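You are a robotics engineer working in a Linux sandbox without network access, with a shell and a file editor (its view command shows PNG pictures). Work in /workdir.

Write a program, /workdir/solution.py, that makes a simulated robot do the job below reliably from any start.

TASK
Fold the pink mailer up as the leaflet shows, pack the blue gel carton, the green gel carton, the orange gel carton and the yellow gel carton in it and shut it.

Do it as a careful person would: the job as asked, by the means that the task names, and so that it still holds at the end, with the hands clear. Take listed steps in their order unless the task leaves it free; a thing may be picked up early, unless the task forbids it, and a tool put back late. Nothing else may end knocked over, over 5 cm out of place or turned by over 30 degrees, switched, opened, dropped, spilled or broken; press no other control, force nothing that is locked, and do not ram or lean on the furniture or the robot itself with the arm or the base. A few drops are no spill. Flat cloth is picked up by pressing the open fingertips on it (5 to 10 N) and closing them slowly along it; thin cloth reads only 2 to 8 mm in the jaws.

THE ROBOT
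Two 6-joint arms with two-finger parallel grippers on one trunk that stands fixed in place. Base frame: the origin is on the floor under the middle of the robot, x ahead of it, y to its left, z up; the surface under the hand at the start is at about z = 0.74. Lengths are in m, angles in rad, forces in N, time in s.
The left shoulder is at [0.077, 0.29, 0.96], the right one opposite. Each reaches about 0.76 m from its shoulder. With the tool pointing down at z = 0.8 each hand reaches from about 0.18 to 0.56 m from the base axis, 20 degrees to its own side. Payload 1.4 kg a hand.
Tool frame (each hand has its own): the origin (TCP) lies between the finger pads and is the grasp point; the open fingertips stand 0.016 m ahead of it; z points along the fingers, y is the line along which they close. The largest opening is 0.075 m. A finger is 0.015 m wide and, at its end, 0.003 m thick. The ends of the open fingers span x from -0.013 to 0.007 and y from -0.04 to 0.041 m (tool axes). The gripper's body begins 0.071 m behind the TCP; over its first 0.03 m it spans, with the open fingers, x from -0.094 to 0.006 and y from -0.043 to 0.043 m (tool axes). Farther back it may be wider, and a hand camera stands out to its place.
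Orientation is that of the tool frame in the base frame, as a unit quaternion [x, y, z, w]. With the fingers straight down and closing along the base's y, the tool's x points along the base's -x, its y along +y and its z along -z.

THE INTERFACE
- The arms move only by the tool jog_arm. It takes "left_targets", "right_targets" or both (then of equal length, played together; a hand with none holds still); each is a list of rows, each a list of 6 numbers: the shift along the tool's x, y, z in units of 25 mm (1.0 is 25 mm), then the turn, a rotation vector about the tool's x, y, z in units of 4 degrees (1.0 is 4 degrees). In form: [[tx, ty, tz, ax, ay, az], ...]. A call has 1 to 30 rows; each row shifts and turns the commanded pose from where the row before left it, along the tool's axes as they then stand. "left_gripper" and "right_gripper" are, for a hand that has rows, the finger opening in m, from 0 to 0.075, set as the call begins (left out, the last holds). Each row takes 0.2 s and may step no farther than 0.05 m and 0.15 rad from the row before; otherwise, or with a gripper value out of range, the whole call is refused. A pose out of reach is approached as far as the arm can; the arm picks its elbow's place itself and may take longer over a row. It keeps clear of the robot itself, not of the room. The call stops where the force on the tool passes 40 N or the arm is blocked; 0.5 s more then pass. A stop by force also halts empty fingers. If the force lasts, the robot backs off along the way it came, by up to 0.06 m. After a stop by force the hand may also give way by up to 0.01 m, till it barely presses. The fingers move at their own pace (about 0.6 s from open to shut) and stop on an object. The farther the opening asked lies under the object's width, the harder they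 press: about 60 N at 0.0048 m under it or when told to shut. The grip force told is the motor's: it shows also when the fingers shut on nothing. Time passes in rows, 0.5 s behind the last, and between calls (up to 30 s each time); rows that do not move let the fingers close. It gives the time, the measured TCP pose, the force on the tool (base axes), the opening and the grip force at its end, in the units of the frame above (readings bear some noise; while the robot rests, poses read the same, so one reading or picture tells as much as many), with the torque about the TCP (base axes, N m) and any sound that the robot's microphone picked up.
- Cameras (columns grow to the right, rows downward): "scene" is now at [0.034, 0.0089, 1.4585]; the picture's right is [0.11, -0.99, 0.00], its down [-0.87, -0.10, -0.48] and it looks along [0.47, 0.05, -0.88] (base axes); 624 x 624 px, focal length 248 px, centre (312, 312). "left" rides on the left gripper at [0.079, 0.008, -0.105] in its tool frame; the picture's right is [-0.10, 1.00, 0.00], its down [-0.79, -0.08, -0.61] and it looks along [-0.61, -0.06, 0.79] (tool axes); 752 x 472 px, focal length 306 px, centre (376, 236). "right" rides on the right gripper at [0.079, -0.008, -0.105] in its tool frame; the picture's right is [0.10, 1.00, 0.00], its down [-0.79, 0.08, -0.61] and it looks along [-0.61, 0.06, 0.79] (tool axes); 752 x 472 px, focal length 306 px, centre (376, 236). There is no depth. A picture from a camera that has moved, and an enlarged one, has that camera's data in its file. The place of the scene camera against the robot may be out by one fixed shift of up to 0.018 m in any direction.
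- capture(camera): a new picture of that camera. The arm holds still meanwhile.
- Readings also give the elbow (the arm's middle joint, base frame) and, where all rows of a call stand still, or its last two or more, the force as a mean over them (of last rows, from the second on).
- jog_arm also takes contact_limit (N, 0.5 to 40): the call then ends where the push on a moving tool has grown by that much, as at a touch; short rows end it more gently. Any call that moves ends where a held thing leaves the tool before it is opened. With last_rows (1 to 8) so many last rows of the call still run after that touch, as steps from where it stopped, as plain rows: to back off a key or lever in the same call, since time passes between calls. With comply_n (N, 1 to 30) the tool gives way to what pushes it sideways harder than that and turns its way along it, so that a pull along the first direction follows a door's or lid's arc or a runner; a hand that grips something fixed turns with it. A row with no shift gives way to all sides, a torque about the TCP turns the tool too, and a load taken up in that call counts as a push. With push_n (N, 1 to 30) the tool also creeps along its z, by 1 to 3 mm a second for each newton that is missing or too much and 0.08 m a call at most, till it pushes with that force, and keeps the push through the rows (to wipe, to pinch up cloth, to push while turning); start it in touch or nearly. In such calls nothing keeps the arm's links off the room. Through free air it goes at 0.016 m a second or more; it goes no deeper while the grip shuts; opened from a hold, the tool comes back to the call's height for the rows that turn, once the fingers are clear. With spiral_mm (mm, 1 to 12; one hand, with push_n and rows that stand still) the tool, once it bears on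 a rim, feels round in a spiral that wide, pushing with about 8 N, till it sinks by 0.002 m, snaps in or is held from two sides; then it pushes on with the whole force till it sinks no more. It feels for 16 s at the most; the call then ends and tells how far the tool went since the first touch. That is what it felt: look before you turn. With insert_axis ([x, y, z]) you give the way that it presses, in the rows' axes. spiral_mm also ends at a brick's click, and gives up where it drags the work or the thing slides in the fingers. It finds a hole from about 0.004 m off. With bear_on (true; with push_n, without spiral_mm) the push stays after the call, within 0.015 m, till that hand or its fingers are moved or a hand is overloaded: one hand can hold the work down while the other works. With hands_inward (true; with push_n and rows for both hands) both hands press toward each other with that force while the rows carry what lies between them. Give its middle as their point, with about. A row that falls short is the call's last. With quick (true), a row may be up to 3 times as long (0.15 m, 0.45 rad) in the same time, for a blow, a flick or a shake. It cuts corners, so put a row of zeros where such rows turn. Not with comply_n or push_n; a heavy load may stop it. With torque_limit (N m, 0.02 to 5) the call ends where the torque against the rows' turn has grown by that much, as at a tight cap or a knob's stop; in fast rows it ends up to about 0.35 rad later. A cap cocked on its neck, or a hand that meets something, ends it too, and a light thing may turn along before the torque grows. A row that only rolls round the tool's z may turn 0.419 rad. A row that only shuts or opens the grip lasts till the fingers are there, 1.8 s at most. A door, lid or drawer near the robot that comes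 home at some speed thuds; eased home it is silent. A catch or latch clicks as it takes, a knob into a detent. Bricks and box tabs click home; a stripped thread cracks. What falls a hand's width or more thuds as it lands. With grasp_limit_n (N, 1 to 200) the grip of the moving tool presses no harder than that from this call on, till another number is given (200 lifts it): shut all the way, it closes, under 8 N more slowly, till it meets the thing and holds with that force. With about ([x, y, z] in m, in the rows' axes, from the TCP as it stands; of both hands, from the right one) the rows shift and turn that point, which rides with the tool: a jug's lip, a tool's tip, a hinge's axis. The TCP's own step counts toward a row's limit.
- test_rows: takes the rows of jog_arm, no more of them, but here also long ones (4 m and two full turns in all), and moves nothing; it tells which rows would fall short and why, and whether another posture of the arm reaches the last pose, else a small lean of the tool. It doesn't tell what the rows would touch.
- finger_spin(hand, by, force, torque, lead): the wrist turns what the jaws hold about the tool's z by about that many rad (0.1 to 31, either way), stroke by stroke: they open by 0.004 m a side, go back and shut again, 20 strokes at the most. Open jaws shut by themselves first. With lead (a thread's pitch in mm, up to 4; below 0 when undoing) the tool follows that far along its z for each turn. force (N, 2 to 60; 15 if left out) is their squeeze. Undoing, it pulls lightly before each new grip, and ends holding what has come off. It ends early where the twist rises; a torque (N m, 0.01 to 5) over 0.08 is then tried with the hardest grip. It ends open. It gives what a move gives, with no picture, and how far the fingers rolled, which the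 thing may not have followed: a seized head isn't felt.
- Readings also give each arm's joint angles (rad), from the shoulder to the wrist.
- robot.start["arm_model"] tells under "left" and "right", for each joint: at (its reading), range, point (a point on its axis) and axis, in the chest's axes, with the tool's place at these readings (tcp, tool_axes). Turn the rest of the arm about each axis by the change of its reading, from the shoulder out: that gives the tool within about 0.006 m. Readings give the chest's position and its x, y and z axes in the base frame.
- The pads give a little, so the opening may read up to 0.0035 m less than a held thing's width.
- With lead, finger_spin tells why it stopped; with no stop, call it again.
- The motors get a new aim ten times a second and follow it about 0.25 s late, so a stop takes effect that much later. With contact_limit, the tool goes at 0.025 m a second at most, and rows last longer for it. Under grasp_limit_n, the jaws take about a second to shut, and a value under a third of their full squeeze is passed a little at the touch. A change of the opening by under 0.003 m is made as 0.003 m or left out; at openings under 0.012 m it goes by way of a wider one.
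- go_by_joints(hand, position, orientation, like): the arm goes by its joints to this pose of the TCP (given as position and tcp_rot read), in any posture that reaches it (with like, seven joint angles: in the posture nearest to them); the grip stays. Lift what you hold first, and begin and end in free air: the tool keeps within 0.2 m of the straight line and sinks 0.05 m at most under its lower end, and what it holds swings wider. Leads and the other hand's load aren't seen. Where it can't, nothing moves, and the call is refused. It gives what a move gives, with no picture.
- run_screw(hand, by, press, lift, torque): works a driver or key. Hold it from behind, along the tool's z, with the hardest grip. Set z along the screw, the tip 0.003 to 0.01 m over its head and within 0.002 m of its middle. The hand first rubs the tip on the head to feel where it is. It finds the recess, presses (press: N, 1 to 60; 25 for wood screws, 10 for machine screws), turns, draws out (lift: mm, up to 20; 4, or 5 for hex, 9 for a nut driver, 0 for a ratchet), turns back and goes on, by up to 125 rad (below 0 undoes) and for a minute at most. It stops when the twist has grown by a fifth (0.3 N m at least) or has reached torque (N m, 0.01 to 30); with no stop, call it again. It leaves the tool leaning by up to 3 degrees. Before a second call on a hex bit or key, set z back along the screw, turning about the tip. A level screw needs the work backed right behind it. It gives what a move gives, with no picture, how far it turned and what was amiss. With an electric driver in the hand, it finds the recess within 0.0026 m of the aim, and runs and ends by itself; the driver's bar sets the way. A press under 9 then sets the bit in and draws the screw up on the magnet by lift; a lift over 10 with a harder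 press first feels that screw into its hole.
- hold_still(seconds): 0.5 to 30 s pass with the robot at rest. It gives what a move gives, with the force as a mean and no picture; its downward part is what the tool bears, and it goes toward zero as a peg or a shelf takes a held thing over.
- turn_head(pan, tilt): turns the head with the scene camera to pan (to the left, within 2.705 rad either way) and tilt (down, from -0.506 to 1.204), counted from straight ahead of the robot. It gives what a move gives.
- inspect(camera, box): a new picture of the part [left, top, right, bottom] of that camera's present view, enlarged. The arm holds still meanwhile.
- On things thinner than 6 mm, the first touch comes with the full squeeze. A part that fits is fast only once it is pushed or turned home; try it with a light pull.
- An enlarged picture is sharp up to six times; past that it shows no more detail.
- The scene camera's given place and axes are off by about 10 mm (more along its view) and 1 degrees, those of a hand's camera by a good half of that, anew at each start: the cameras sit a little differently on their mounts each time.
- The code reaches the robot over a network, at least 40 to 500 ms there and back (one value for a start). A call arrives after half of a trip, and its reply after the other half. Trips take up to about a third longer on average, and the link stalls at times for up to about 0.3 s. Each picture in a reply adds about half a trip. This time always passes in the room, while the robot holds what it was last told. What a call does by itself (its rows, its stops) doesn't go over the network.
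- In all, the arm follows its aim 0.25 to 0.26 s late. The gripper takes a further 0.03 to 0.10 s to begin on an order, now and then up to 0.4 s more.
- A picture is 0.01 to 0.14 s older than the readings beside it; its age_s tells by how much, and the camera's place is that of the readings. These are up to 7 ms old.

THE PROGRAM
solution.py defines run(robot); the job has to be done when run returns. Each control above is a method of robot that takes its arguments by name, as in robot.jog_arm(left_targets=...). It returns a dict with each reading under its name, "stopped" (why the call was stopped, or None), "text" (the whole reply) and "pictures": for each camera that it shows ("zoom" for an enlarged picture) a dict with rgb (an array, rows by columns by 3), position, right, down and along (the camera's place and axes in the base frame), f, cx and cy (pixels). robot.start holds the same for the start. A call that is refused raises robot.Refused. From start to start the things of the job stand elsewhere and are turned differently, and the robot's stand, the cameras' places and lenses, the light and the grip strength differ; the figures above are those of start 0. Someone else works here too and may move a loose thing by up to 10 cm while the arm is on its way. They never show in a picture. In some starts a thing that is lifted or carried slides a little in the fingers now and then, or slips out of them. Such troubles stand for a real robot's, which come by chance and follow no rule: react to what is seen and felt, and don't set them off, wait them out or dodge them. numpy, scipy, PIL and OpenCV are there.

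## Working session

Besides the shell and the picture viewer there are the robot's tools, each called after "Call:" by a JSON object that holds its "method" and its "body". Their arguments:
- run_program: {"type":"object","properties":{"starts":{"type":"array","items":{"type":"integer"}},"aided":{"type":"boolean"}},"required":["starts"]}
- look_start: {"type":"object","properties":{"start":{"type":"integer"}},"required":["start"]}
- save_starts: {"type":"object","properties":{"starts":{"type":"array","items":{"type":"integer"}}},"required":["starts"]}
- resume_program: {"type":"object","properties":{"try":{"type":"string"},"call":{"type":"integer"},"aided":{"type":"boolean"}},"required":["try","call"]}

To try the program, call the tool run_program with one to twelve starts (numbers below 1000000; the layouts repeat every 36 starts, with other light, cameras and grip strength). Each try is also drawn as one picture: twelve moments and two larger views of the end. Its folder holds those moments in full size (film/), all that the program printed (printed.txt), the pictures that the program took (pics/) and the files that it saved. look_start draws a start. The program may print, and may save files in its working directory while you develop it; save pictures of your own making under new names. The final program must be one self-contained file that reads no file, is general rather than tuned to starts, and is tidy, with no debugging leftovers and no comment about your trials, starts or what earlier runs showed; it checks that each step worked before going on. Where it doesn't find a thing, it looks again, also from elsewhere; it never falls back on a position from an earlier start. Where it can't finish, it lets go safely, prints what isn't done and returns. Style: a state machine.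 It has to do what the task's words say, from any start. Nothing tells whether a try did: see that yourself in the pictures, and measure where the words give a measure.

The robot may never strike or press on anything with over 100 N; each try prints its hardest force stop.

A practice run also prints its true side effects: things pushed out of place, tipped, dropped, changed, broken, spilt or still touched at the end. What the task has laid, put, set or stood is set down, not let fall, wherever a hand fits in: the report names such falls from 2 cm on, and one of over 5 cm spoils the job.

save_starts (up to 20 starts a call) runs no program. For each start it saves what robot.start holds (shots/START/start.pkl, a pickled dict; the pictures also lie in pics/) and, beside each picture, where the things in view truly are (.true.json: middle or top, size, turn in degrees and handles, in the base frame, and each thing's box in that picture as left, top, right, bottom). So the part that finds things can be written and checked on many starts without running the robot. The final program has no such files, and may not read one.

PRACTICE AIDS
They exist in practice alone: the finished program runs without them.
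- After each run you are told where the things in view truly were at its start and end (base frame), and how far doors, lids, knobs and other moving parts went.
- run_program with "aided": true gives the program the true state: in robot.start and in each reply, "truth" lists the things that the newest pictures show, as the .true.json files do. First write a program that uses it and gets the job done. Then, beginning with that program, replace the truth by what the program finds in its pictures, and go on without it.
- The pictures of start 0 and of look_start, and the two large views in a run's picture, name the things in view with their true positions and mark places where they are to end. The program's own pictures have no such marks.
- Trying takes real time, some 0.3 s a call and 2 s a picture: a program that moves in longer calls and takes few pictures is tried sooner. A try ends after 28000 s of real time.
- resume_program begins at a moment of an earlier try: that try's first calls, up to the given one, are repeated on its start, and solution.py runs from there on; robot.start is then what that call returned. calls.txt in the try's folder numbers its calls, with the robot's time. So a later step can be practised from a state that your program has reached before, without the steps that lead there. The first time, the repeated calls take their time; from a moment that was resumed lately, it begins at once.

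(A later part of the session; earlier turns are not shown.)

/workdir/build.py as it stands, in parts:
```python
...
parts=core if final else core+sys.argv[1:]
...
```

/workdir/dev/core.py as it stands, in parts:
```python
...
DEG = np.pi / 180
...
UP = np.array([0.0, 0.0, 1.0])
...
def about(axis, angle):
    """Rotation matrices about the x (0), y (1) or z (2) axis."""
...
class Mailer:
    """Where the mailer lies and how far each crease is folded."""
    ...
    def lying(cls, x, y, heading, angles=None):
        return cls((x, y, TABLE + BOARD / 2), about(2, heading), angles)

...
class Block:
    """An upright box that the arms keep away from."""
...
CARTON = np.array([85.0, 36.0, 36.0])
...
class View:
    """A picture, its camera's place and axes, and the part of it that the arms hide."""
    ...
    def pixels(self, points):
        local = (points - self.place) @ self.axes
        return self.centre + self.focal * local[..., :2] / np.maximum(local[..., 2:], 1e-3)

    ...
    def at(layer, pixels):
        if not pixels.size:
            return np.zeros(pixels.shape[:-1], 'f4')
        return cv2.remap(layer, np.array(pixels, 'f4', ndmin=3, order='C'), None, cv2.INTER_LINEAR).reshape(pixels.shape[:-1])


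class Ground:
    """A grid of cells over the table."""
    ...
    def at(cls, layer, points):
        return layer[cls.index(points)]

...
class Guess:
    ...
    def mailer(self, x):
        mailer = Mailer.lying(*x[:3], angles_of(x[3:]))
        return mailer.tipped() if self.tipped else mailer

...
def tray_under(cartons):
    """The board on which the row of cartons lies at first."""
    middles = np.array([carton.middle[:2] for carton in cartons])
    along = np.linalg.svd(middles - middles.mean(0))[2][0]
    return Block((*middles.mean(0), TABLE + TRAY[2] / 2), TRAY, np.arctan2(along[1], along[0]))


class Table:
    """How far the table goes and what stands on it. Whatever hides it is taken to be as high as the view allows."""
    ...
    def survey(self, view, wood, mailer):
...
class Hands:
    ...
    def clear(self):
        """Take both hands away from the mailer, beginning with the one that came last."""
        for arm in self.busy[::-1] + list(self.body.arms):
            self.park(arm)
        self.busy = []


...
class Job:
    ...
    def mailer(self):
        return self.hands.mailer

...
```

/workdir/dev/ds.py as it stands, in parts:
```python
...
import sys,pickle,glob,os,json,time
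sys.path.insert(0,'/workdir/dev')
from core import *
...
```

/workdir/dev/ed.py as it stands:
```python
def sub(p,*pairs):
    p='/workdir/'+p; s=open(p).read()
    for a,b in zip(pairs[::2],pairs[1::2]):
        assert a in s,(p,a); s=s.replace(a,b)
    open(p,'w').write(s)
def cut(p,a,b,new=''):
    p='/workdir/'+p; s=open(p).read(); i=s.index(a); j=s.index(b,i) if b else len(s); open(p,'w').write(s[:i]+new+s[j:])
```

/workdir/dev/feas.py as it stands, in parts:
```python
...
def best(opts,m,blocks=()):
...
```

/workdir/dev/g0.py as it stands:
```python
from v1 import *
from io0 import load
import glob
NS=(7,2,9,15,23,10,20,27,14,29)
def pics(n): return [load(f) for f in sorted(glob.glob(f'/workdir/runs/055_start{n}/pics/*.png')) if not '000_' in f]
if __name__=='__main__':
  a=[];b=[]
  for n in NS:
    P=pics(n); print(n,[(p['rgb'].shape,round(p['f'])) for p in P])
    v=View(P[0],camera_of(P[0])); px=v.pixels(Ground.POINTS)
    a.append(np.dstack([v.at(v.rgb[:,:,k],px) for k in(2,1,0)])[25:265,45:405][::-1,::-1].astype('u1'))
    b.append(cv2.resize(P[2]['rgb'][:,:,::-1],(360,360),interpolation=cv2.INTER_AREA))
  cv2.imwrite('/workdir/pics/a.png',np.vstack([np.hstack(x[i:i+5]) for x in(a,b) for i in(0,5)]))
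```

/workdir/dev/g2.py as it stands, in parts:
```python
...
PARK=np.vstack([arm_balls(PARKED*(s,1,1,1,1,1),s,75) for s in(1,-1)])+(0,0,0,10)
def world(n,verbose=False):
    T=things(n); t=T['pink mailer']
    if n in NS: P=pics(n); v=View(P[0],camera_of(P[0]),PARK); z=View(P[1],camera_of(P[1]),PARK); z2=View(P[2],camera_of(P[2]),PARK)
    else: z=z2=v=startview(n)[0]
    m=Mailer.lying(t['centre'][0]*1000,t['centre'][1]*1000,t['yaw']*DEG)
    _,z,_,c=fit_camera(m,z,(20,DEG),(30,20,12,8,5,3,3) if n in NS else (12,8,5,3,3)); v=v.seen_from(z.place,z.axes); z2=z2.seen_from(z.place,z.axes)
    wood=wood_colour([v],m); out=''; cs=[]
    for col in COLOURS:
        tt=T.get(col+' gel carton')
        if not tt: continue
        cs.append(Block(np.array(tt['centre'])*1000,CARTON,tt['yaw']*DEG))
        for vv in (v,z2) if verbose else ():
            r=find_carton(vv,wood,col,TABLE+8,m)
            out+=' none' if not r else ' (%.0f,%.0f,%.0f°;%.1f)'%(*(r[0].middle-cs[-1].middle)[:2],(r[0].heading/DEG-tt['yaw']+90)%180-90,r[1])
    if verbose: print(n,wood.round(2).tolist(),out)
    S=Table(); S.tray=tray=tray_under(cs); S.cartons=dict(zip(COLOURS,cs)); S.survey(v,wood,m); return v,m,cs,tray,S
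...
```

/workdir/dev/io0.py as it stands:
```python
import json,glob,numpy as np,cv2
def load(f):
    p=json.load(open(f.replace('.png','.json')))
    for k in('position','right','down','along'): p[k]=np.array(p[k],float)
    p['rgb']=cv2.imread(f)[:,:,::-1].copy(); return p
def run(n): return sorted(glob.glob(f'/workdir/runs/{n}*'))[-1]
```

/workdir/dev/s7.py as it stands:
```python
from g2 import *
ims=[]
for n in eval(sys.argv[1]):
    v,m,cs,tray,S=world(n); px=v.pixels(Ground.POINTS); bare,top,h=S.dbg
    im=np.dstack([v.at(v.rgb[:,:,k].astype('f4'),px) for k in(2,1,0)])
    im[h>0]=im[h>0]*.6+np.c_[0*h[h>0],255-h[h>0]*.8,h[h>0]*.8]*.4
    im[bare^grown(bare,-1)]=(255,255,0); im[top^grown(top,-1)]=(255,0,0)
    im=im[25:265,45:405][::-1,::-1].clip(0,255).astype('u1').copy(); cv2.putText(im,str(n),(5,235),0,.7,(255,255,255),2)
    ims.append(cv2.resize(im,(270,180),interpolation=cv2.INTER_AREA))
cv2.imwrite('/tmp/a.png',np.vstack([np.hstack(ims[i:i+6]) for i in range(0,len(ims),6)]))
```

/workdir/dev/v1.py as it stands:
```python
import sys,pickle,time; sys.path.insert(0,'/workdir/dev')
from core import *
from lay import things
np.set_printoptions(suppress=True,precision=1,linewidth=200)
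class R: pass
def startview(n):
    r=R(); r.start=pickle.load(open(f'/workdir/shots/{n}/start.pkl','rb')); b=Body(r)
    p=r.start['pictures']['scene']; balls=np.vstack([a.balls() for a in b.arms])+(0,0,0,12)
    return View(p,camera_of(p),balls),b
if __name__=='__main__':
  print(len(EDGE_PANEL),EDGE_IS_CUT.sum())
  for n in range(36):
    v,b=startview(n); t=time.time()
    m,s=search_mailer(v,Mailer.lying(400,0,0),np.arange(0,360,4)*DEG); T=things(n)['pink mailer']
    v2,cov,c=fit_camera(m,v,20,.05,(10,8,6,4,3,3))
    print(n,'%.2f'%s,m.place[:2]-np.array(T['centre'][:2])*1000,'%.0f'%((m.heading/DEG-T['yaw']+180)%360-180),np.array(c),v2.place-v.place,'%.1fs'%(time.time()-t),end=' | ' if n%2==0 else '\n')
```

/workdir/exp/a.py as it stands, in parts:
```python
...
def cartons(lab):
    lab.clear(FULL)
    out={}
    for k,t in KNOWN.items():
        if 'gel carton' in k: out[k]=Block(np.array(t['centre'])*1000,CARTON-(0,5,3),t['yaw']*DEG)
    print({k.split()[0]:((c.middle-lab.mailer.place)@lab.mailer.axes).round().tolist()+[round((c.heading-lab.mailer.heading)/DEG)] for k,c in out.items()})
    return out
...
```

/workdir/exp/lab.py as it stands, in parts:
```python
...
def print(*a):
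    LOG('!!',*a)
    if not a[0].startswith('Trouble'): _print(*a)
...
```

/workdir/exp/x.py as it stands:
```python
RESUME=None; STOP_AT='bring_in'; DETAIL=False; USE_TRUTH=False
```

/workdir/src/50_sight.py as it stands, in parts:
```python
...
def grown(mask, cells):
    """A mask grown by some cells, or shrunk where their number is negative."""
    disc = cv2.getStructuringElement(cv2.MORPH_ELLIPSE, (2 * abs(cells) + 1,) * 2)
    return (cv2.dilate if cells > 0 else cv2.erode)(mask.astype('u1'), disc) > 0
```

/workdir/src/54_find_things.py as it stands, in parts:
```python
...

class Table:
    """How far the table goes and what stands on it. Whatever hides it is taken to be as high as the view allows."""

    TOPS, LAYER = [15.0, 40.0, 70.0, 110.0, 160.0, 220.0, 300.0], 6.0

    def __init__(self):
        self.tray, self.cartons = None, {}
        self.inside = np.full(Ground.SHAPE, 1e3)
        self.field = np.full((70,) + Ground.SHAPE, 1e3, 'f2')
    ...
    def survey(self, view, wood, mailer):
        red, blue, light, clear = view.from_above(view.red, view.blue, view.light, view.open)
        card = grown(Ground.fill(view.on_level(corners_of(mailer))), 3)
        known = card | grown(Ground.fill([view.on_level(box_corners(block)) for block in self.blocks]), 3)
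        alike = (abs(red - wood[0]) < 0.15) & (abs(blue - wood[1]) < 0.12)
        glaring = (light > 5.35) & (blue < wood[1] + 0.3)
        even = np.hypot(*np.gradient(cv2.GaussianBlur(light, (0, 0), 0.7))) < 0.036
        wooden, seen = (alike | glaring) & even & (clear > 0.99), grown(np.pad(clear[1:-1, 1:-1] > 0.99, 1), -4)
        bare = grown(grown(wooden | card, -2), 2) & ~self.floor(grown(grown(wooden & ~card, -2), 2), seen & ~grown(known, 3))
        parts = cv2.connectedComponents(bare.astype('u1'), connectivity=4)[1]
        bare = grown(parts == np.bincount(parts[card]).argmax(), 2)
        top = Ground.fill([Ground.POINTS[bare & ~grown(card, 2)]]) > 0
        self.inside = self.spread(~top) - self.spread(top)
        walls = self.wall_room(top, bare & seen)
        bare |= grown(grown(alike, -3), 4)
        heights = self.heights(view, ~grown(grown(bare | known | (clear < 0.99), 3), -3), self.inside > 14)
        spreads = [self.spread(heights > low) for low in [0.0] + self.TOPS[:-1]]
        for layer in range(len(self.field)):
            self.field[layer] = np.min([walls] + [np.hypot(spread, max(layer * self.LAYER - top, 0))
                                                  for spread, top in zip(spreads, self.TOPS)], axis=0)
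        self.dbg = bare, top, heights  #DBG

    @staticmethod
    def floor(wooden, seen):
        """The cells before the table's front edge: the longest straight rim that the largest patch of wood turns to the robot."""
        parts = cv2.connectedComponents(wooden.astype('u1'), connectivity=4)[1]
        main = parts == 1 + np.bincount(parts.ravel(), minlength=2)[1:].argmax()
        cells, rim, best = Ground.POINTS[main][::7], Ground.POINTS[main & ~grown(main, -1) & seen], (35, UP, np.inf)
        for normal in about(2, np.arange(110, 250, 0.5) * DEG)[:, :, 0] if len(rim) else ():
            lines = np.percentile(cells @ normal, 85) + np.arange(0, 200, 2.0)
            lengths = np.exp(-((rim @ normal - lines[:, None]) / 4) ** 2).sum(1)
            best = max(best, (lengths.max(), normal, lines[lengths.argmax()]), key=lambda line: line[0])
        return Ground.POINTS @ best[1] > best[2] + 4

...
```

```bash
cd /workdir && export OMP_NUM_THREADS=1 && ls runs/079_start3 runs/079_start3/* | head -30 && grep -h CAL runs/079_*/notes.txt && cat > /tmp/e.py <<'EOF'
import sys; sys.path.insert(0,'/workdir/dev')
from ed import *
sub('dev/g2.py','''def world(n,verbose=False):
''','''import glob,pickle,os
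def world(n,verbose=False):
    fs=sorted(f for k in range(n,400,36) for f in glob.glob('/workdir/runs/*_start%d/map2.pkl'%k)) if isinstance(n,int) else [n]
    if fs:
        d=pickle.load(open(fs[-1],'rb')); p={**d['pic'],'rgb':cv2.imread(os.path.dirname(fs[-1])+'/'+d['pic']['rgb'])[...,::-1]}
        v=View(p,d['camera'],d['hidden']); v.rgb=p['rgb']; m=Mailer.lying(*d['mailer']); S=Table(); S.cartons={c:Block(a,CARTON,h) for c,(a,h) in d['cartons'].items()}
        cs=list(S.cartons.values()); S.tray=tray_under(cs); S.survey(v,d['wood'],m); return v,m,cs,S.tray,S
''')
EOF
python3 /tmp/e.py; grep -n "rgb" dev/g0.py | head; sed -i 's/ims.append(cv2.resize(im,(270,180),interpolation=cv2.INTER_AREA))/ims.append(im)/; s/ims\[i:i+6\]) for i in range(0,len(ims),6)/ims[i:i+4]) for i in range(0,len(ims),4)/' dev/s7.py; python3 dev/s7.py "[3,6,12,17,19,22,25,28,30,32,33,7]"
```

```text
runs/079_start3/calls.txt
runs/079_start3/film.png
runs/079_start3/map1.pkl
runs/079_start3/map1.png
runs/079_start3/map2.pkl
runs/079_start3/map2.png
runs/079_start3/meta.pkl
runs/079_start3/notes.txt
runs/079_start3/printed.txt
runs/079_start3/solution.py

runs/079_start3:
calls.txt
film
film.png
map1.pkl
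map1.png
map2.pkl
map2.png
meta.pkl
notes.txt
pics
printed.txt
solution.py

runs/079_start3/film:
00_0s.png
01_14s.png
02_18s.png
03_26s.png
CAL 10 / 10 off [-1.8 -2.6] [[0.5, 1.8, 1.4, 0.3, 0.3, 0.2], [1.1, 0.6, 2.0, 0.4, 0.4, 0.2]] camshift [-8.6  2.2 -5.9]
CAL 10 / 10 off [11.4 13.3] [[0.5, 0.8, 1.8, 0.5, 0.4, 0.1], [0.3, 0.5, 1.9, 0.2, 0.3, 0.2]] camshift [ 35.8  -3.9 -15.8]
CAL 10 / 10 off [-4.4 16.6] [[0.7, 0.4, 0.6, 0.2, 0.1, 0.1], [1.8, 1.5, 2.4, 0.3, 0.4, 0.2]] camshift [ 4.4  4.2 -1.2]
CAL 10 / 10 off [-4.9 11.2] [[0.9, 0.8, 1.1, 0.1, 0.2, 0.1], [0.7, 0.7, 1.4, 0.4, 0.2, 0.1]] camshift [  8.5   6.1 -18.1]
CAL 10 / 10 off [ 8.  -6.2] [[1.1, 2.0, 1.5, 0.5, 0.4, 0.2], [0.7, 1.6, 0.5, 0.1, 0.2, 0.2]] camshift [ 21.7   6.5 -17.7]
CAL 10 / 10 off [-7.8 -8.2] [[0.6, 1.0, 1.3, 0.4, 0.2, 0.2], [1.2, 1.0, 2.1, 0.2, 0.3, 0.2]] camshift [-1.9 -1.6 -3.7]
CAL 10 / 10 off [-13.    5.1] [[1.0, 0.6, 1.0, 0.3, 0.3, 0.2], [0.9, 1.2, 1.0, 0.5, 0.3, 0.3]] camshift [-11.9   6.9 -14.2]
CAL 10 / 10 off [20.7 -9.9] [[1.3, 1.0, 0.6, 0.2, 0.3, 0.1], [0.8, 1.3, 1.5, 0.2, 0.2, 0.2]] camshift [ 29.7  -9.9 -31.8]
CAL 10 / 10 off [ 4.1 -0.3] [[1.0, 1.0, 1.9, 0.4, 0.2, 0.2], [0.7, 1.2, 1.9, 0.3, 0.3, 0.2]] camshift [-6.7  7.7 -6.9]
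CAL 10 / 10 off [-7.8  6. ] [[0.2, 0.4, 0.4, 0.2, 0.1, 0.2], [0.9, 1.1, 1.5, 0.4, 0.6, 0.2]] camshift [-8.5 -3.1 -2.2]
CAL 10 / 10 off [-10.1  19.3] [[0.5, 1.1, 0.9, 0.4, 0.2, 0.2], [1.1, 1.0, 2.9, 0.3, 0.5, 0.3]] camshift [ -1.7  -3.7 -17.3]
9:    P=pics(n); print(n,[(p['rgb'].shape,round(p['f'])) for p in P])
11:    a.append(np.dstack([v.at(v.rgb[:,:,k],px) for k in(2,1,0)])[25:265,45:405][::-1,::-1].astype('u1'))
12:    b.append(cv2.resize(P[2]['rgb'][:,:,::-1],(360,360),interpolation=cv2.INTER_AREA))
```

View /tmp/a.png

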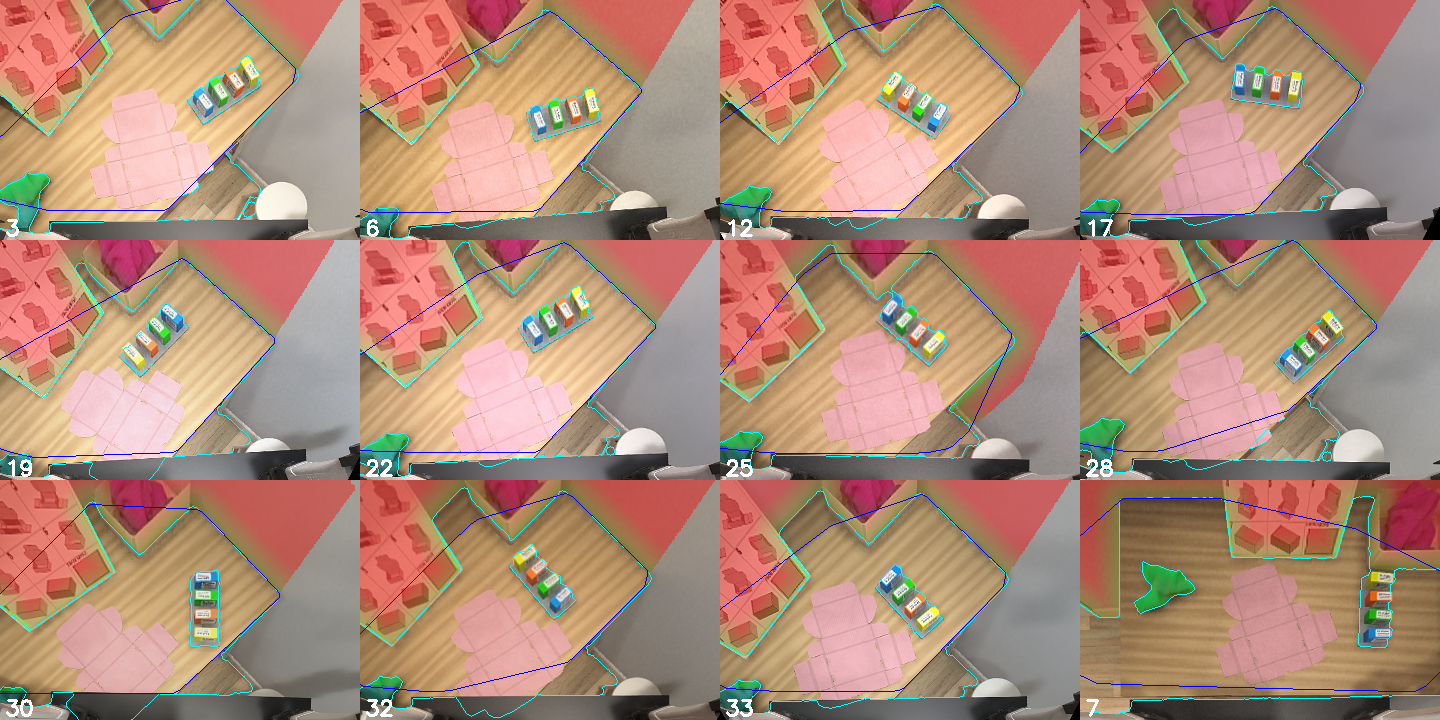

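```bash
cd /workdir && export OMP_NUM_THREADS=1 && cat > /tmp/e.py <<'EOF'
import sys; sys.path.insert(0,'/workdir/dev')
from ed import *
sub('src/54_find_things.py','''        even = np.hypot(*np.gradient(cv2.GaussianBlur(light, (0, 0), 0.7))) < 0.036
        wooden, seen = (alike | glaring) & even & (clear > 0.99), grown(np.pad(clear[1:-1, 1:-1] > 0.99, 1), -4)
''','''        slope = np.dot(np.stack(np.gradient(cv2.GaussianBlur(light, (0, 0), 0.7)), -1), (1, 1j))
        wooden, seen = (alike | glaring) & (abs(slope) < 0.036) & (clear > 0.99), grown(np.pad(clear[1:-1, 1:-1] > 0.99, 1), -4)
''','seen & ~grown(known, 3))','seen & ~grown(known, 1), slope)',
'''    def floor(wooden, seen):
        """The cells before the table's front edge: the longest straight rim that the largest patch of wood turns to the robot."""
''','''    def floor(wooden, seen, slope):
        """The cells before the table's front edge: the longest straight rim of the largest patch of wood along its grain."""
''','''        for normal in about(2, np.arange(110, 250, 0.5) * DEG)[:, :, 0] if len(rim) else ():
''','''        across = np.angle((slope ** 2)[grown(main, -4)].sum()) / 2 + np.pi
        self_dbg.append(across / DEG)  #DBG
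        for normal in about(2, across + np.arange(-5, 5.1, 0.5) * DEG)[:, :, 0] if len(rim) else ():
''','class Table:','self_dbg = []  #DBG\nclass Table:')
sub('dev/s7.py',"    ims.append(im)","    ims.append(im); print(n,round(self_dbg[-1]),end='; ')")
EOF
python3 /tmp/e.py; python3 build.py exp/lab.py exp/x.py; grep -n "class Ground" -A22 src/50_sight.py; python3 dev/s7.py "range(36)";  python3 dev/s7.py "[3,6,12,17,19,22,25,28,30,32,33,7,2,9,15,23,10,20,27,14]"
```

```text
71:class Ground:
72-    """A grid of cells over the table."""
73-
74-    CELL, CORNER, SHAPE = 4.0, np.array([0.0, -900.0]), (275, 450)
75-    POINTS = np.dstack([CORNER + CELL * np.moveaxis(np.indices(SHAPE), 0, -1), np.full(SHAPE, TABLE)])
76-
77-    @classmethod
78-    def cells(cls, points):
79-        return (points[..., :2] - cls.CORNER) / cls.CELL
80-
81-    @classmethod
82-    def index(cls, points):
83-        cells = np.clip(np.round(cls.cells(points)).astype(int), 0, np.subtract(cls.SHAPE, 1))
84-        return cells[..., 0], cells[..., 1]
85-
86-    @classmethod
87-    def at(cls, layer, points):
88-        return layer[cls.index(points)]
89-
90-    @classmethod
91-    def fill(cls, polygons):
92-        """The cells under some convex polygons."""
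93-        mask = np.zeros(cls.SHAPE, 'u1')
0 222; 1 222; 2 177; 3 222; 4 222; 5 221; 6 226; 7 176; 8 177; 9 221; 10 222; 11 221; 12 220; 13 221; 14 221; 15 220; 16 177; 17 224; 18 236; 19 225; 20 221; 21 222; 22 224; 23 221; 24 221; 25 221; 26 221; 27 220; 28 221; 29 221; 30 220; 31 177; 32 222; 33 222; 34 222; 35 221; 3 222; 6 226; 12 220; 17 224; 19 225; 22 224; 25 221; 28 221; 30 220; 32 222; 33 222; 7 176; 2 177; 9 221; 15 220; 23 221; 10 222; 20 221; 27 220; 14 221; 
```

View /tmp/a.png

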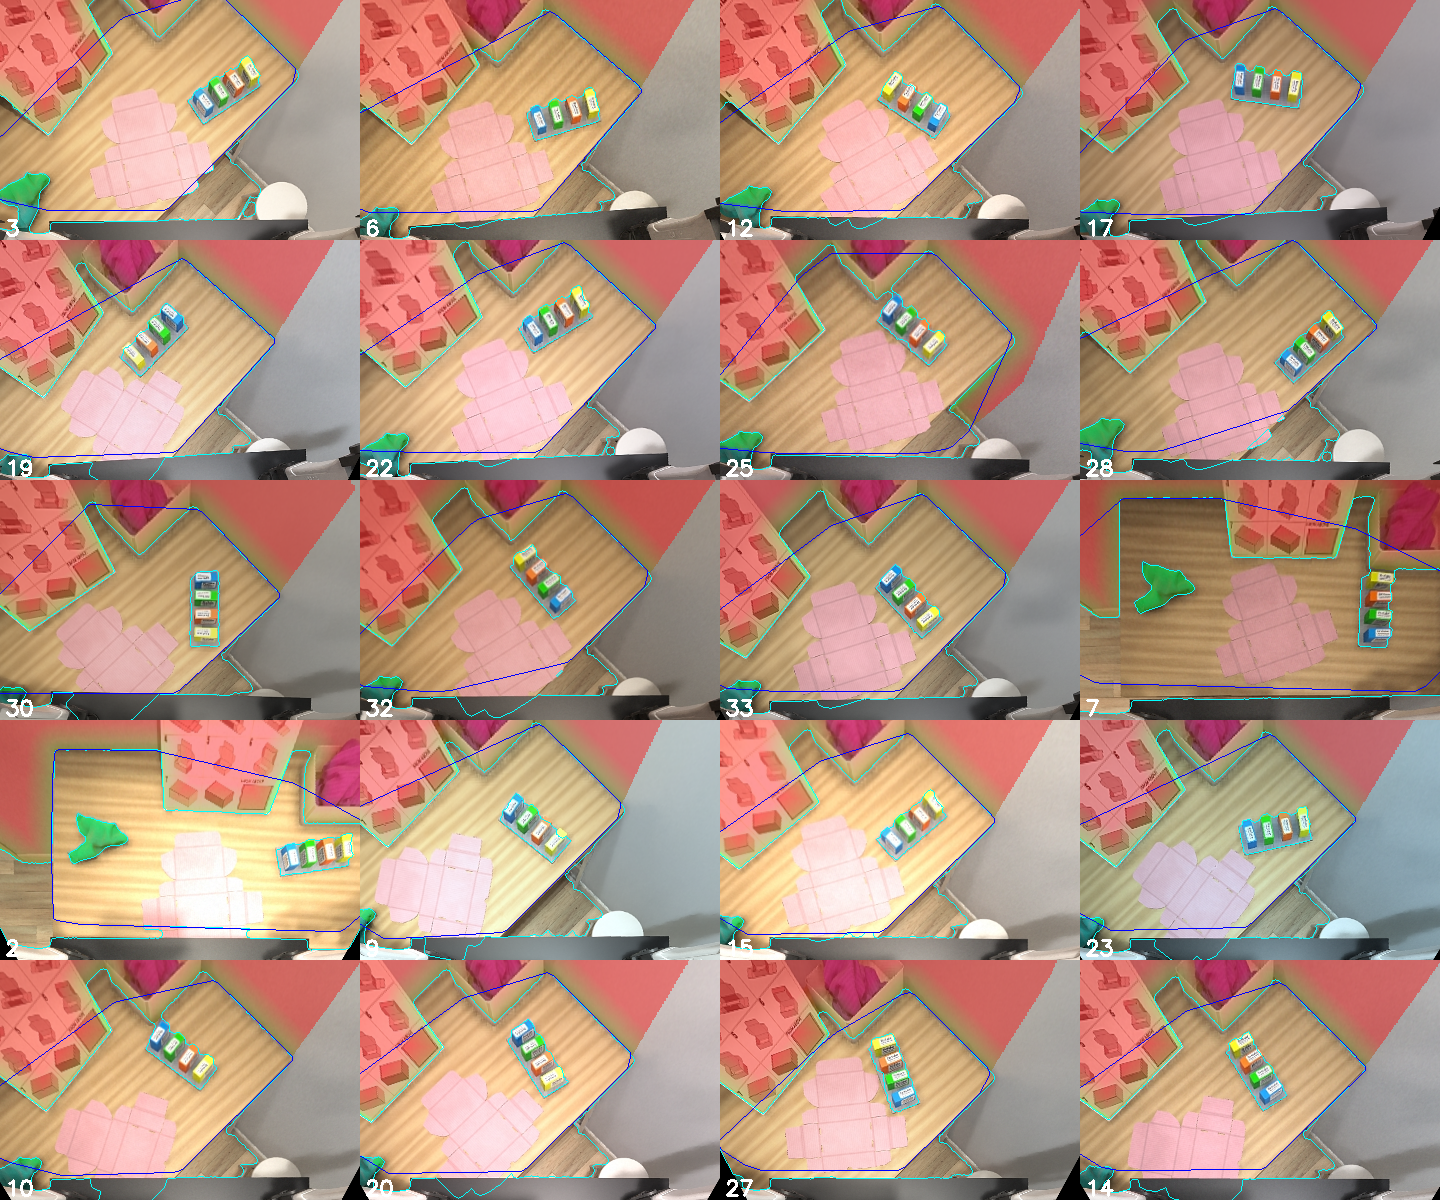

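```bash
cd /workdir && export OMP_NUM_THREADS=1 && cat > /tmp/e.py <<'EOF'
import sys; sys.path.insert(0,'/workdir/dev')
from ed import *
sub('src/54_find_things.py','''        self_dbg.append(across / DEG)  #DBG
''','','np.arange(-5, 5.1, 0.5)','np.arange(-12, 12.1, 0.5)','(35, UP, np.inf)','(20, UP, np.inf)',
'''        return Ground.POINTS @ best[1] > best[2] + 4''','''        self_dbg.append((round(best[0]), round(np.arctan2(best[1][1], best[1][0]) / DEG), best[2].round() if best[2] < 1e9 else 0))  #DBG
        return Ground.POINTS @ best[1] > best[2] + 4''',
'Ground.POINTS[bare & ~grown(card, 2)]','Ground.POINTS[bare & ~grown(card & ~grown(card, -3), 2)]')
sub('dev/s7.py',"round(self_dbg[-1])","*self_dbg[-1]")
EOF
python3 /tmp/e.py; python3 build.py exp/lab.py exp/x.py; python3 dev/s7.py "range(36)";  python3 dev/s7.py "[3,6,12,17,19,22,25,28,30,32,33,7]" >/dev/null
```

```text
0 20 0 0; 1 20 0 0; 2 65 178 -241.0; 3 74 -135 -202.0; 4 95 -135 -159.0; 5 20 0 0; 6 78 -131 -157.0; 7 68 178 -239.0; 8 20 0 0; 9 105 -135 -258.0; 10 102 -135 -159.0; 11 26 -136 -210.0; 12 72 -136 -157.0; 13 20 0 0; 14 86 -136 -158.0; 15 89 -136 -207.0; /workdir/dev/core.py:1952: RuntimeWarning: overflow encountered in multiply
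  return np.minimum(Ground.CELL * cv2.distanceTransform((~mask).astype('u1'), cv2.DIST_L2, 5), 1e3)
Traceback (most recent call last):
  File "/workdir/dev/s7.py", line 4, in <module>
    v,m,cs,tray,S=world(n); px=v.pixels(Ground.POINTS); bare,top,h=S.dbg
                  ~~~~~^^^
  File "/workdir/dev/g2.py", line 24, in world
    S=Table(); S.tray=tray=tray_under(cs); S.cartons=dict(zip(COLOURS,cs)); S.survey(v,wood,m); return v,m,cs,tray,S
                                                                            ~~~~~~~~^^^^^^^^^^
  File "/workdir/dev/core.py", line 1911, in survey
    walls = self.wall_room(top, bare & seen)
  File "/workdir/dev/core.py", line 1941, in wall_room
    offsets = (outline @ normals.T).max(0)
ValueError: zero-size array to reduction operation maximum which has no identity
/workdir/dev/core.py:1952: RuntimeWarning: overflow encountered in multiply
  return np.minimum(Ground.CELL * cv2.distanceTransform((~mask).astype('u1'), cv2.DIST_L2, 5), 1e3)
Traceback (most recent call last):
  File "/workdir/dev/s7.py", line 4, in <module>
    v,m,cs,tray,S=world(n); px=v.pixels(Ground.POINTS); bare,top,h=S.dbg
                  ~~~~~^^^
  File "/workdir/dev/g2.py", line 9, in world
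    cs=list(S.cartons.values()); S.tray=tray_under(cs); S.survey(v,d['wood'],m); return v,m,cs,S.tray,S
                                                        ~~~~~~~~^^^^^^^^^^^^^^^
  File "/workdir/dev/core.py", line 1911, in survey
    walls = self.wall_room(top, bare & seen)
  File "/workdir/dev/core.py", line 1941, in wall_room
    offsets = (outline @ normals.T).max(0)
ValueError: zero-size array to reduction operation maximum which has no identity
```

View /tmp/a.png

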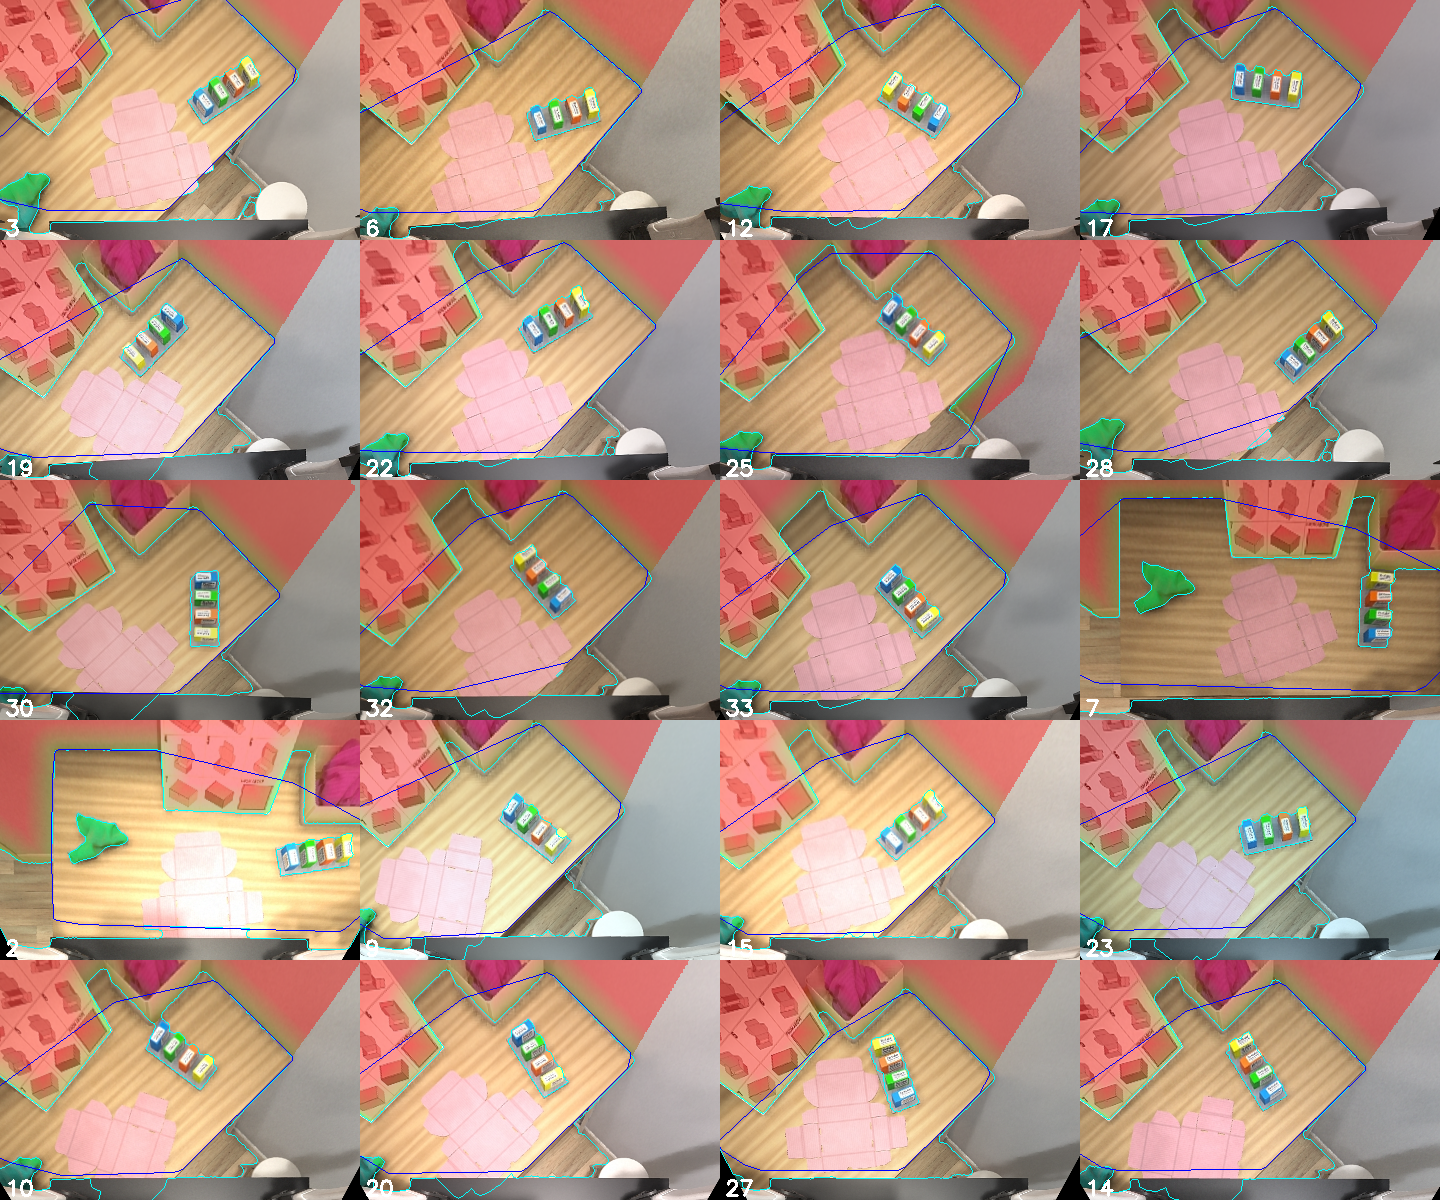

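```bash
cd /workdir && export OMP_NUM_THREADS=1 && cat > /tmp/e.py <<'EOF'
import sys; sys.path.insert(0,'/workdir/dev')
from ed import *
sub('src/54_find_things.py','seen & ~grown(known, 1), slope)','seen & ~grown(known, 1), slope, mailer)','def floor(wooden, seen, slope):','def floor(wooden, seen, slope, mailer):',
'lines = np.percentile(cells @ normal, 85) + np.arange(0, 200, 2.0)','lines = max(np.percentile(cells @ normal, 70), mailer.place @ normal + 80) + np.arange(0, 300, 2.0)',
'''        self_dbg.append((''','''        self_dbg.append((wooden, main, seen))  #DBG
        self_dbg.append((''')
EOF
python3 /tmp/e.py; python3 build.py exp/lab.py exp/x.py; python3 dev/s7.py "range(36)"; cat > dev/s9.py <<'EOF'
from g2 import *
ims=[]
for n in eval(sys.argv[1]):
    v,m,cs,tray,S=world(n); px=v.pixels(Ground.POINTS); bare,top,h=S.dbg; w,main,seen=self_dbg[-2]
    im=np.dstack([v.at(v.rgb[:,:,k].astype('f4'),px) for k in(2,1,0)]); im[~w]*=.5; im[main&~grown(main,-1)&seen]=(0,0,255); im[top^grown(top,-1)]=(255,0,0)
    im=im[25:235,125:365][::-1,::-1].clip(0,255).astype('u1').copy(); cv2.putText(im,str(n),(5,20),0,.7,(255,255,255),2); ims.append(im)
cv2.imwrite('/tmp/a.png',np.vstack([np.hstack(ims[i:i+4]) for i in range(0,len(ims),4)]))
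EOF
python3 dev/s9.py "[25,28,32,30,6,17,7,2]"
```

```text
0 20 0 0; 1 20 0 0; 2 43 176 -219.0; 3 73 -135 -202.0; 4 93 -135 -156.0; 5 20 0 0; 6 79 -131 -154.0; 7 68 178 -238.0; 8 20 0 0; 9 102 -135 -258.0; 10 99 -135 -160.0; 11 26 -135 -199.0; 12 69 -136 -156.0; 13 20 0 0; 14 87 -136 -159.0; 15 90 -136 -207.0; 16 20 0 0; 17 64 -132 -168.0; 18 20 0 0; 19 93 -132 -159.0; 20 91 -135 -205.0; 21 20 0 0; 22 71 -133 -158.0; 23 94 -136 -209.0; 24 20 0 0; 25 20 0 0; 26 90 -136 -159.0; 27 70 -136 -159.0; 28 77 -136 -200.0; 29 92 -136 -161.0; 30 76 -137 -168.0; 31 30 179 -276.0; 32 56 -135 -157.0; 33 84 -134 -155.0; 34 20 0 0; 35 92 -136 -161.0; 
```

View /tmp/a.png

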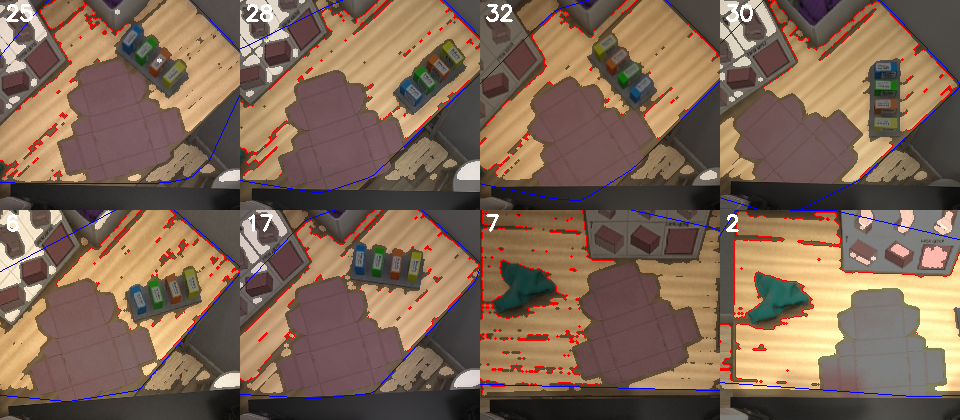

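```bash
cd /workdir && export OMP_NUM_THREADS=1 && cat > /tmp/e.py <<'EOF'
import sys; sys.path.insert(0,'/workdir/dev')
from ed import *
sub('src/54_find_things.py','''        main = parts == 1 + np.bincount(parts.ravel(), minlength=2)[1:].argmax()
''','''        sizes = np.bincount(parts.ravel(), wooden.ravel())
        main = grown(grown((sizes > sizes.max() / 6)[parts], 2), -2)
''','of the largest patch of wood along its grain','that the large patches of wood have along the grain','(slope ** 2)[grown(main, -4)]','(slope ** 2)[grown(main, -4) & wooden]')
EOF
python3 /tmp/e.py; python3 build.py exp/lab.py exp/x.py; python3 dev/s7.py "range(36)"; python3 dev/s9.py "[25,28,32,30,6,17,7,2,12,19,33,3]"
```

```text
0 20 0 0; 1 20 0 0; 2 20 0 0; 3 73 -135 -199.0; 4 93 -135 -158.0; 5 20 0 0; 6 81 -131 -154.0; 7 38 179 -239.0; 8 36 -180 -230.0; 9 108 -135 -257.0; 10 100 -135 -157.0; 11 79 -136 -211.0; 12 71 -136 -159.0; 13 25 -135 -154.0; 14 88 -136 -159.0; 15 93 -135 -205.0; 16 20 0 0; 17 66 -133 -171.0; 18 20 -130 -137.0; 19 94 -132 -159.0; 20 96 -136 -208.0; 21 20 0 0; 22 71 -133 -156.0; 23 94 -136 -209.0; 24 20 0 0; 25 54 -137 -165.0; 26 91 -136 -160.0; 27 72 -136 -160.0; 28 76 -137 -205.0; 29 89 -135 -158.0; 30 76 -137 -168.0; 31 20 0 0; 32 59 -135 -160.0; 33 85 -135 -156.0; 34 20 -133 -200.0; 35 92 -135 -158.0; 
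```

View /tmp/a.png

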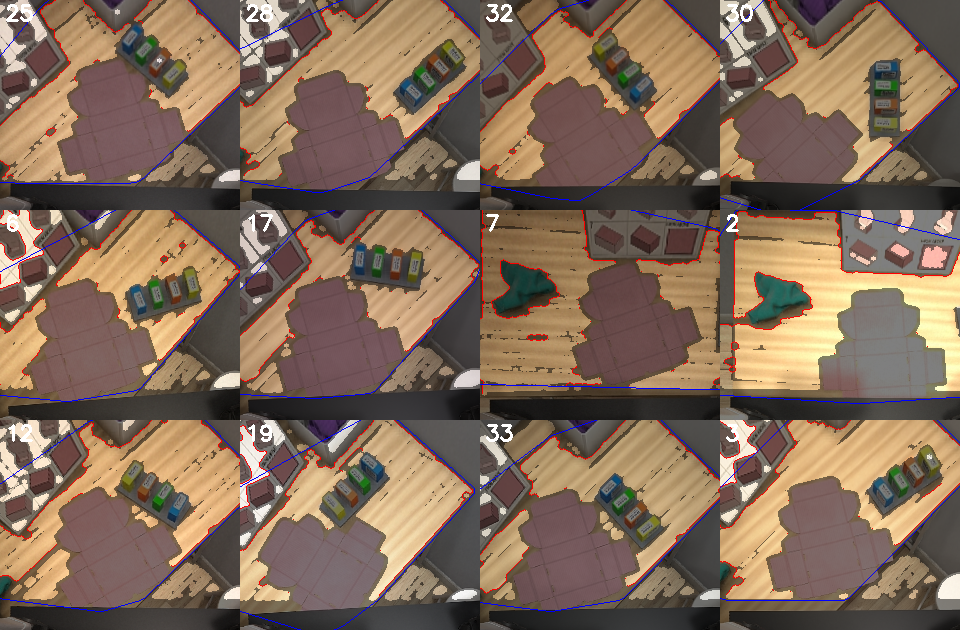

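```bash
cd /workdir && export OMP_NUM_THREADS=1 && sed -i '/self_dbg/d; s/(20, UP, np.inf)/(28, UP, np.inf)/' src/54_find_things.py && sed -i 's/; print(n,\*self_dbg\[-1\],end=.; .)//' dev/s7.py && python3 build.py exp/lab.py exp/x.py && (timeout 560 python3 dev/s1.py "[3,12,17,19,22,6]" > /tmp/p0.txt 2>&1 & timeout 560 python3 dev/s1.py "[25,28,30,32,33]" > /tmp/p1.txt 2>&1; wait; cat /tmp/p0.txt /tmp/p1.txt | sort -n); cat src/38_steps.py
```

```text
3 (377,111,14) ~(380,80,20) pF[0.4] fF pEl rBl fBl pSr >(400,60,0) pSl Er El Er El Lr Cr R1r Ll Cl R2l T Wr Wl cpu 30
6 (327,188,18) ~(258,275,36) ~(280,262,42) ~(256,200,53) ~(365,199,78) ~(331,161,87) ~(360,181,90) pF fF pEr[0.5] >(353,200,77) NODRAG to [300. 240. -10.] cpu 120
12 (345,80,30) ~(358,138,40) pF fF >(340,140,20) pEl >(320,80,20) rBl fBl pSr >(380,60,0) pSl Er El Er El Lr Cr R1r Ll Cl R2l T Wr Wl cpu 58
17 (335,154,16) ~(357,140,20) pF fF pEl rBl fBl pSr >(400,60,0) pSl Er El Er El Lr Cr R1r Ll Cl R2l T Wr Wl cpu 21
19 (301,164,59) FAIL pry front (middle) cpu 3
22 (342,109,23) ~(354,139,20) ~(360,140,20) pF fF pEl >(300,100,10) rBl >(380,60,0) fBr pSl >(400,80,0) pSr Er El El Er Lr Cr R1r Ll Cl R2l T Wr Wl cpu 81
25 (372,67,16) pF fF pEl rBl fBl pSr >(400,60,0) pSl Er El Er El Lr Cr R1r Ll Cl R2l T Wr Wl cpu 35
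28 (322,146,18) ~(380,140,30) pF fF pEl rBl fBl pSr >(380,60,0) pSl Er El El Er Lr Cr R1r Ll Cl R2l T Wr Wl cpu 21
30 (280,216,44) ~(328,200,55) ~(318,161,62) ~(417,184,85) ~(394,180,89) pF fF >(356,167,57) NODRAG to [320. 180. -10.] cpu 48
32 (310,103,32) ~(358,160,40) pF fF pEl >(320,100,20) rBl fBl pSr >(380,60,0) pSl Er El Er El Lr Cr R1r Ll Cl R2l T Wr Wl cpu 45
33 (326,178,17) ~(269,267,35) ~(319,194,43) ~(271,138,58) ~(378,196,86) ~(361,158,90) pF[0.4] fF >(320,180,20) pEl >(300,160,10) rBl >(340,100,-10) fBl pSl >(340,160,0) pSr Er El Er El Lr Cr >(400,100,-10) R1r >(380,80,0) Ll Cl R2l T Wr Wl cpu 75
# ---------------------------------------------------------------- the folding steps and their order


def with_holder(track, us, vs, may_tip=False):
    count = len(track.stations)
    shapes = [track.stations[k].mailer for k in (0, count // 3, count // 2, count - 5, count - 1)]
    return track, hold_track(shapes, [(u, v) for u in us for v in vs], may_tip)


class Step(namedtuple('Step', 'kind side name', defaults=(0, None))):
    """One act of folding, on some side of the mailer or on a named panel."""

    def __str__(self):
        return f"{self.kind} ({self.name or SIDES.get(self.side, 'middle')})"

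    def choices(self, angles):
        """The ways to do it: each a track for the working arm and, where the mailer has to be held, one for the other."""
        kind, side, name = self
        away = [-side * u for u in (70, 45, 20)], [-30, 0, 30]
        if kind == 'pry front':
            return [(pry_track(angles, 'front', 63.0, [-90.0, -60, -30, 30, 60, 90], 45 * DEG, 17.0), None)]
        if kind == 'fold front':
            return [(front_track(angles, lead * DEG, OVERFOLD), None) for lead in (0, 15, 30, 45)]
        if kind == 'pry ear':
            return [(pry_track({**angles, 'back': 0.0}, name, 62.2, [85.0, 92, 100], 48 * DEG, 11.0), None)]
        if kind == 'raise back':
            return [with_holder(back_track(angles, side, 0.0, last * DEG, toll), away[0], [-20, 10, 25], True)
                    for last, toll in ((76, 0.0), (62, 2.5))]
        if kind == 'press base':
            return [(hold_track([at_origin(angles)], [(u, v) for u in (-60, 0, 60) for v in (10, 25)], True), None)]
        if kind == 'fold back':
            return [(back_track(angles, side, lead * DEG, OVERFOLD - DEG), None) for lead in (0, 20)]
        if kind == 'pry side':
            return [(pry_track(angles, name, 60.8, [-12.0, 0, 12], 40 * DEG, 14.0), None),
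                    (pry_track(angles, name, 63.6, [-35.0, 35], 40 * DEG, 14.0), None)]
        if kind == 'fold ear':
            return [with_holder(ear_track(angles, name, 150 * DEG), [-70, -35, 0, 35, 70], [-30, 0, 30])]
        if kind == 'lift side':
            return [with_holder(lift_track(angles, side, steepness), *away) for steepness in (1, 0.85)]
        if kind == 'curl side':
            return [(curl_track(angles, side, 83 * DEG), None)]
        if kind == 'roll first side':
            upright, cinch = {**angles, 'front': 91 * DEG, 'back': 91 * DEG}, cinch_track(angles, -side)
            return [(roll_track(upright, side, steepness), cinch) for steepness in (1, 0.85)]
        if kind == 'roll side':
            return [with_holder(roll_track(angles, side, steepness), *away) for steepness in (1, 0.85)]
        if kind == 'seat side':
            return [with_holder(seat_track(angles, side), *away)]
        if kind == 'fold tuck':
            return [with_holder(tuck_track(angles, 122 * DEG, lean * DEG), [-70, -35, 0, 35, 70], [-35, -10]) for lean in (32, 42)]
        if kind == 'fold wing':
            return [with_holder(wing_track(angles, side, 148 * DEG), [-35 * side, 0, 35 * side, 70 * side], [-30, 0, 30])]
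        return [(closing_track(angles) if kind == 'close' else shut_track(angles), None)]

    def outcome(self):
        """The angles that it is meant to leave."""
        kind, side, name = self
        outer, top, inner = flap_names(side or 1)
        seated = {outer: 90, top: 82, inner: 98, 'front': 89, 'back': 89}
        degrees = {'pry front': {'front': 23}, 'fold front': {'front': 82}, 'pry ear': {name: 24},
                   'raise back': {name: 22, 'back': 37}, 'press base': {}, 'fold back': {name: 4, 'back': 80}, 'pry side': {name: 19},
                   'fold ear': {name: 89}, 'lift side': {outer: 51, inner: 19}, 'curl side': {outer: 45, top: 47, inner: 15},
                   'roll first side': seated, 'roll side': seated, 'seat side': seated,
                   'fold tuck': {'tuck': 66, 'lid': -16},
                   'fold wing': {name: 89}, 'close': {'lid': 90, 'tuck': 90}, 'shut': {'lid': 90, 'tuck': 90}}[kind]
        return {panel: angle * DEG for panel, angle in degrees.items()}


def wall_steps(degrees, tries, tipped):
    if tipped and degrees['back'] > TIPPING / DEG:
        return [Step('press base')]
    if degrees['front'] < 72 - 5 * tries[Step('fold front')]:
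        return [Step('pry front' if degrees['front'] < 13 else 'fold front')]
    ears = [(side, ear_names(side)[1]) for side in SIDES]
    if degrees['back'] < 72 - 5 * sum(tries[Step('fold back', *ear)] for ear in ears):
        if degrees['back'] > TIPPING / DEG:
            return [Step('fold back', *ear) for ear in ears]
        return [Step('raise back', *ear) for ear in ears if degrees[ear[1]] > 13] or [Step('pry ear', *ear) for ear in ears]
    return []


def side_steps(degrees, tries, seated):
    flat = [side for side in SIDES if degrees[flap_names(side)[0]] < 25 and side not in seated]
    pries = [Step('pry side', side, flap_names(side)[2]) for side in flat if sum(map(degrees.get, flap_names(side))) < 12]
    ears = [[step for step in (Step('fold ear', side, ear_names(side)[wall]) for side in flat)
             if degrees[step.name] < 84 - 4 * tries[step]] for wall in (1, 0)]
    begun = []
    for side in set(SIDES) - set(flat) - seated:
        outer, top, _ = map(degrees.get, flap_names(side))
        if outer < 80:
            begun.append(Step('curl side' if top < 30 else 'roll side' if seated else 'roll first side', side))
        elif not tries[Step('seat side', side)]:
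            begun.append(Step('seat side', side))
    return begun or pries or ears[0] + ears[1] or [Step('lift side', side) for side in flat[:1]]


def lid_steps(degrees, tries):
    repeats = tries[Step('fold tuck')]
    if degrees['tuck'] < 50 - 8 * repeats or degrees['lid'] > 5 * repeats - 12:
        return [Step('fold tuck')]
    wings = [Step('fold wing', side, f'{name} wing') for side, name in SIDES.items()]
    return [step for step in wings if degrees[step.name] < 84 - 4 * tries[step]]
```

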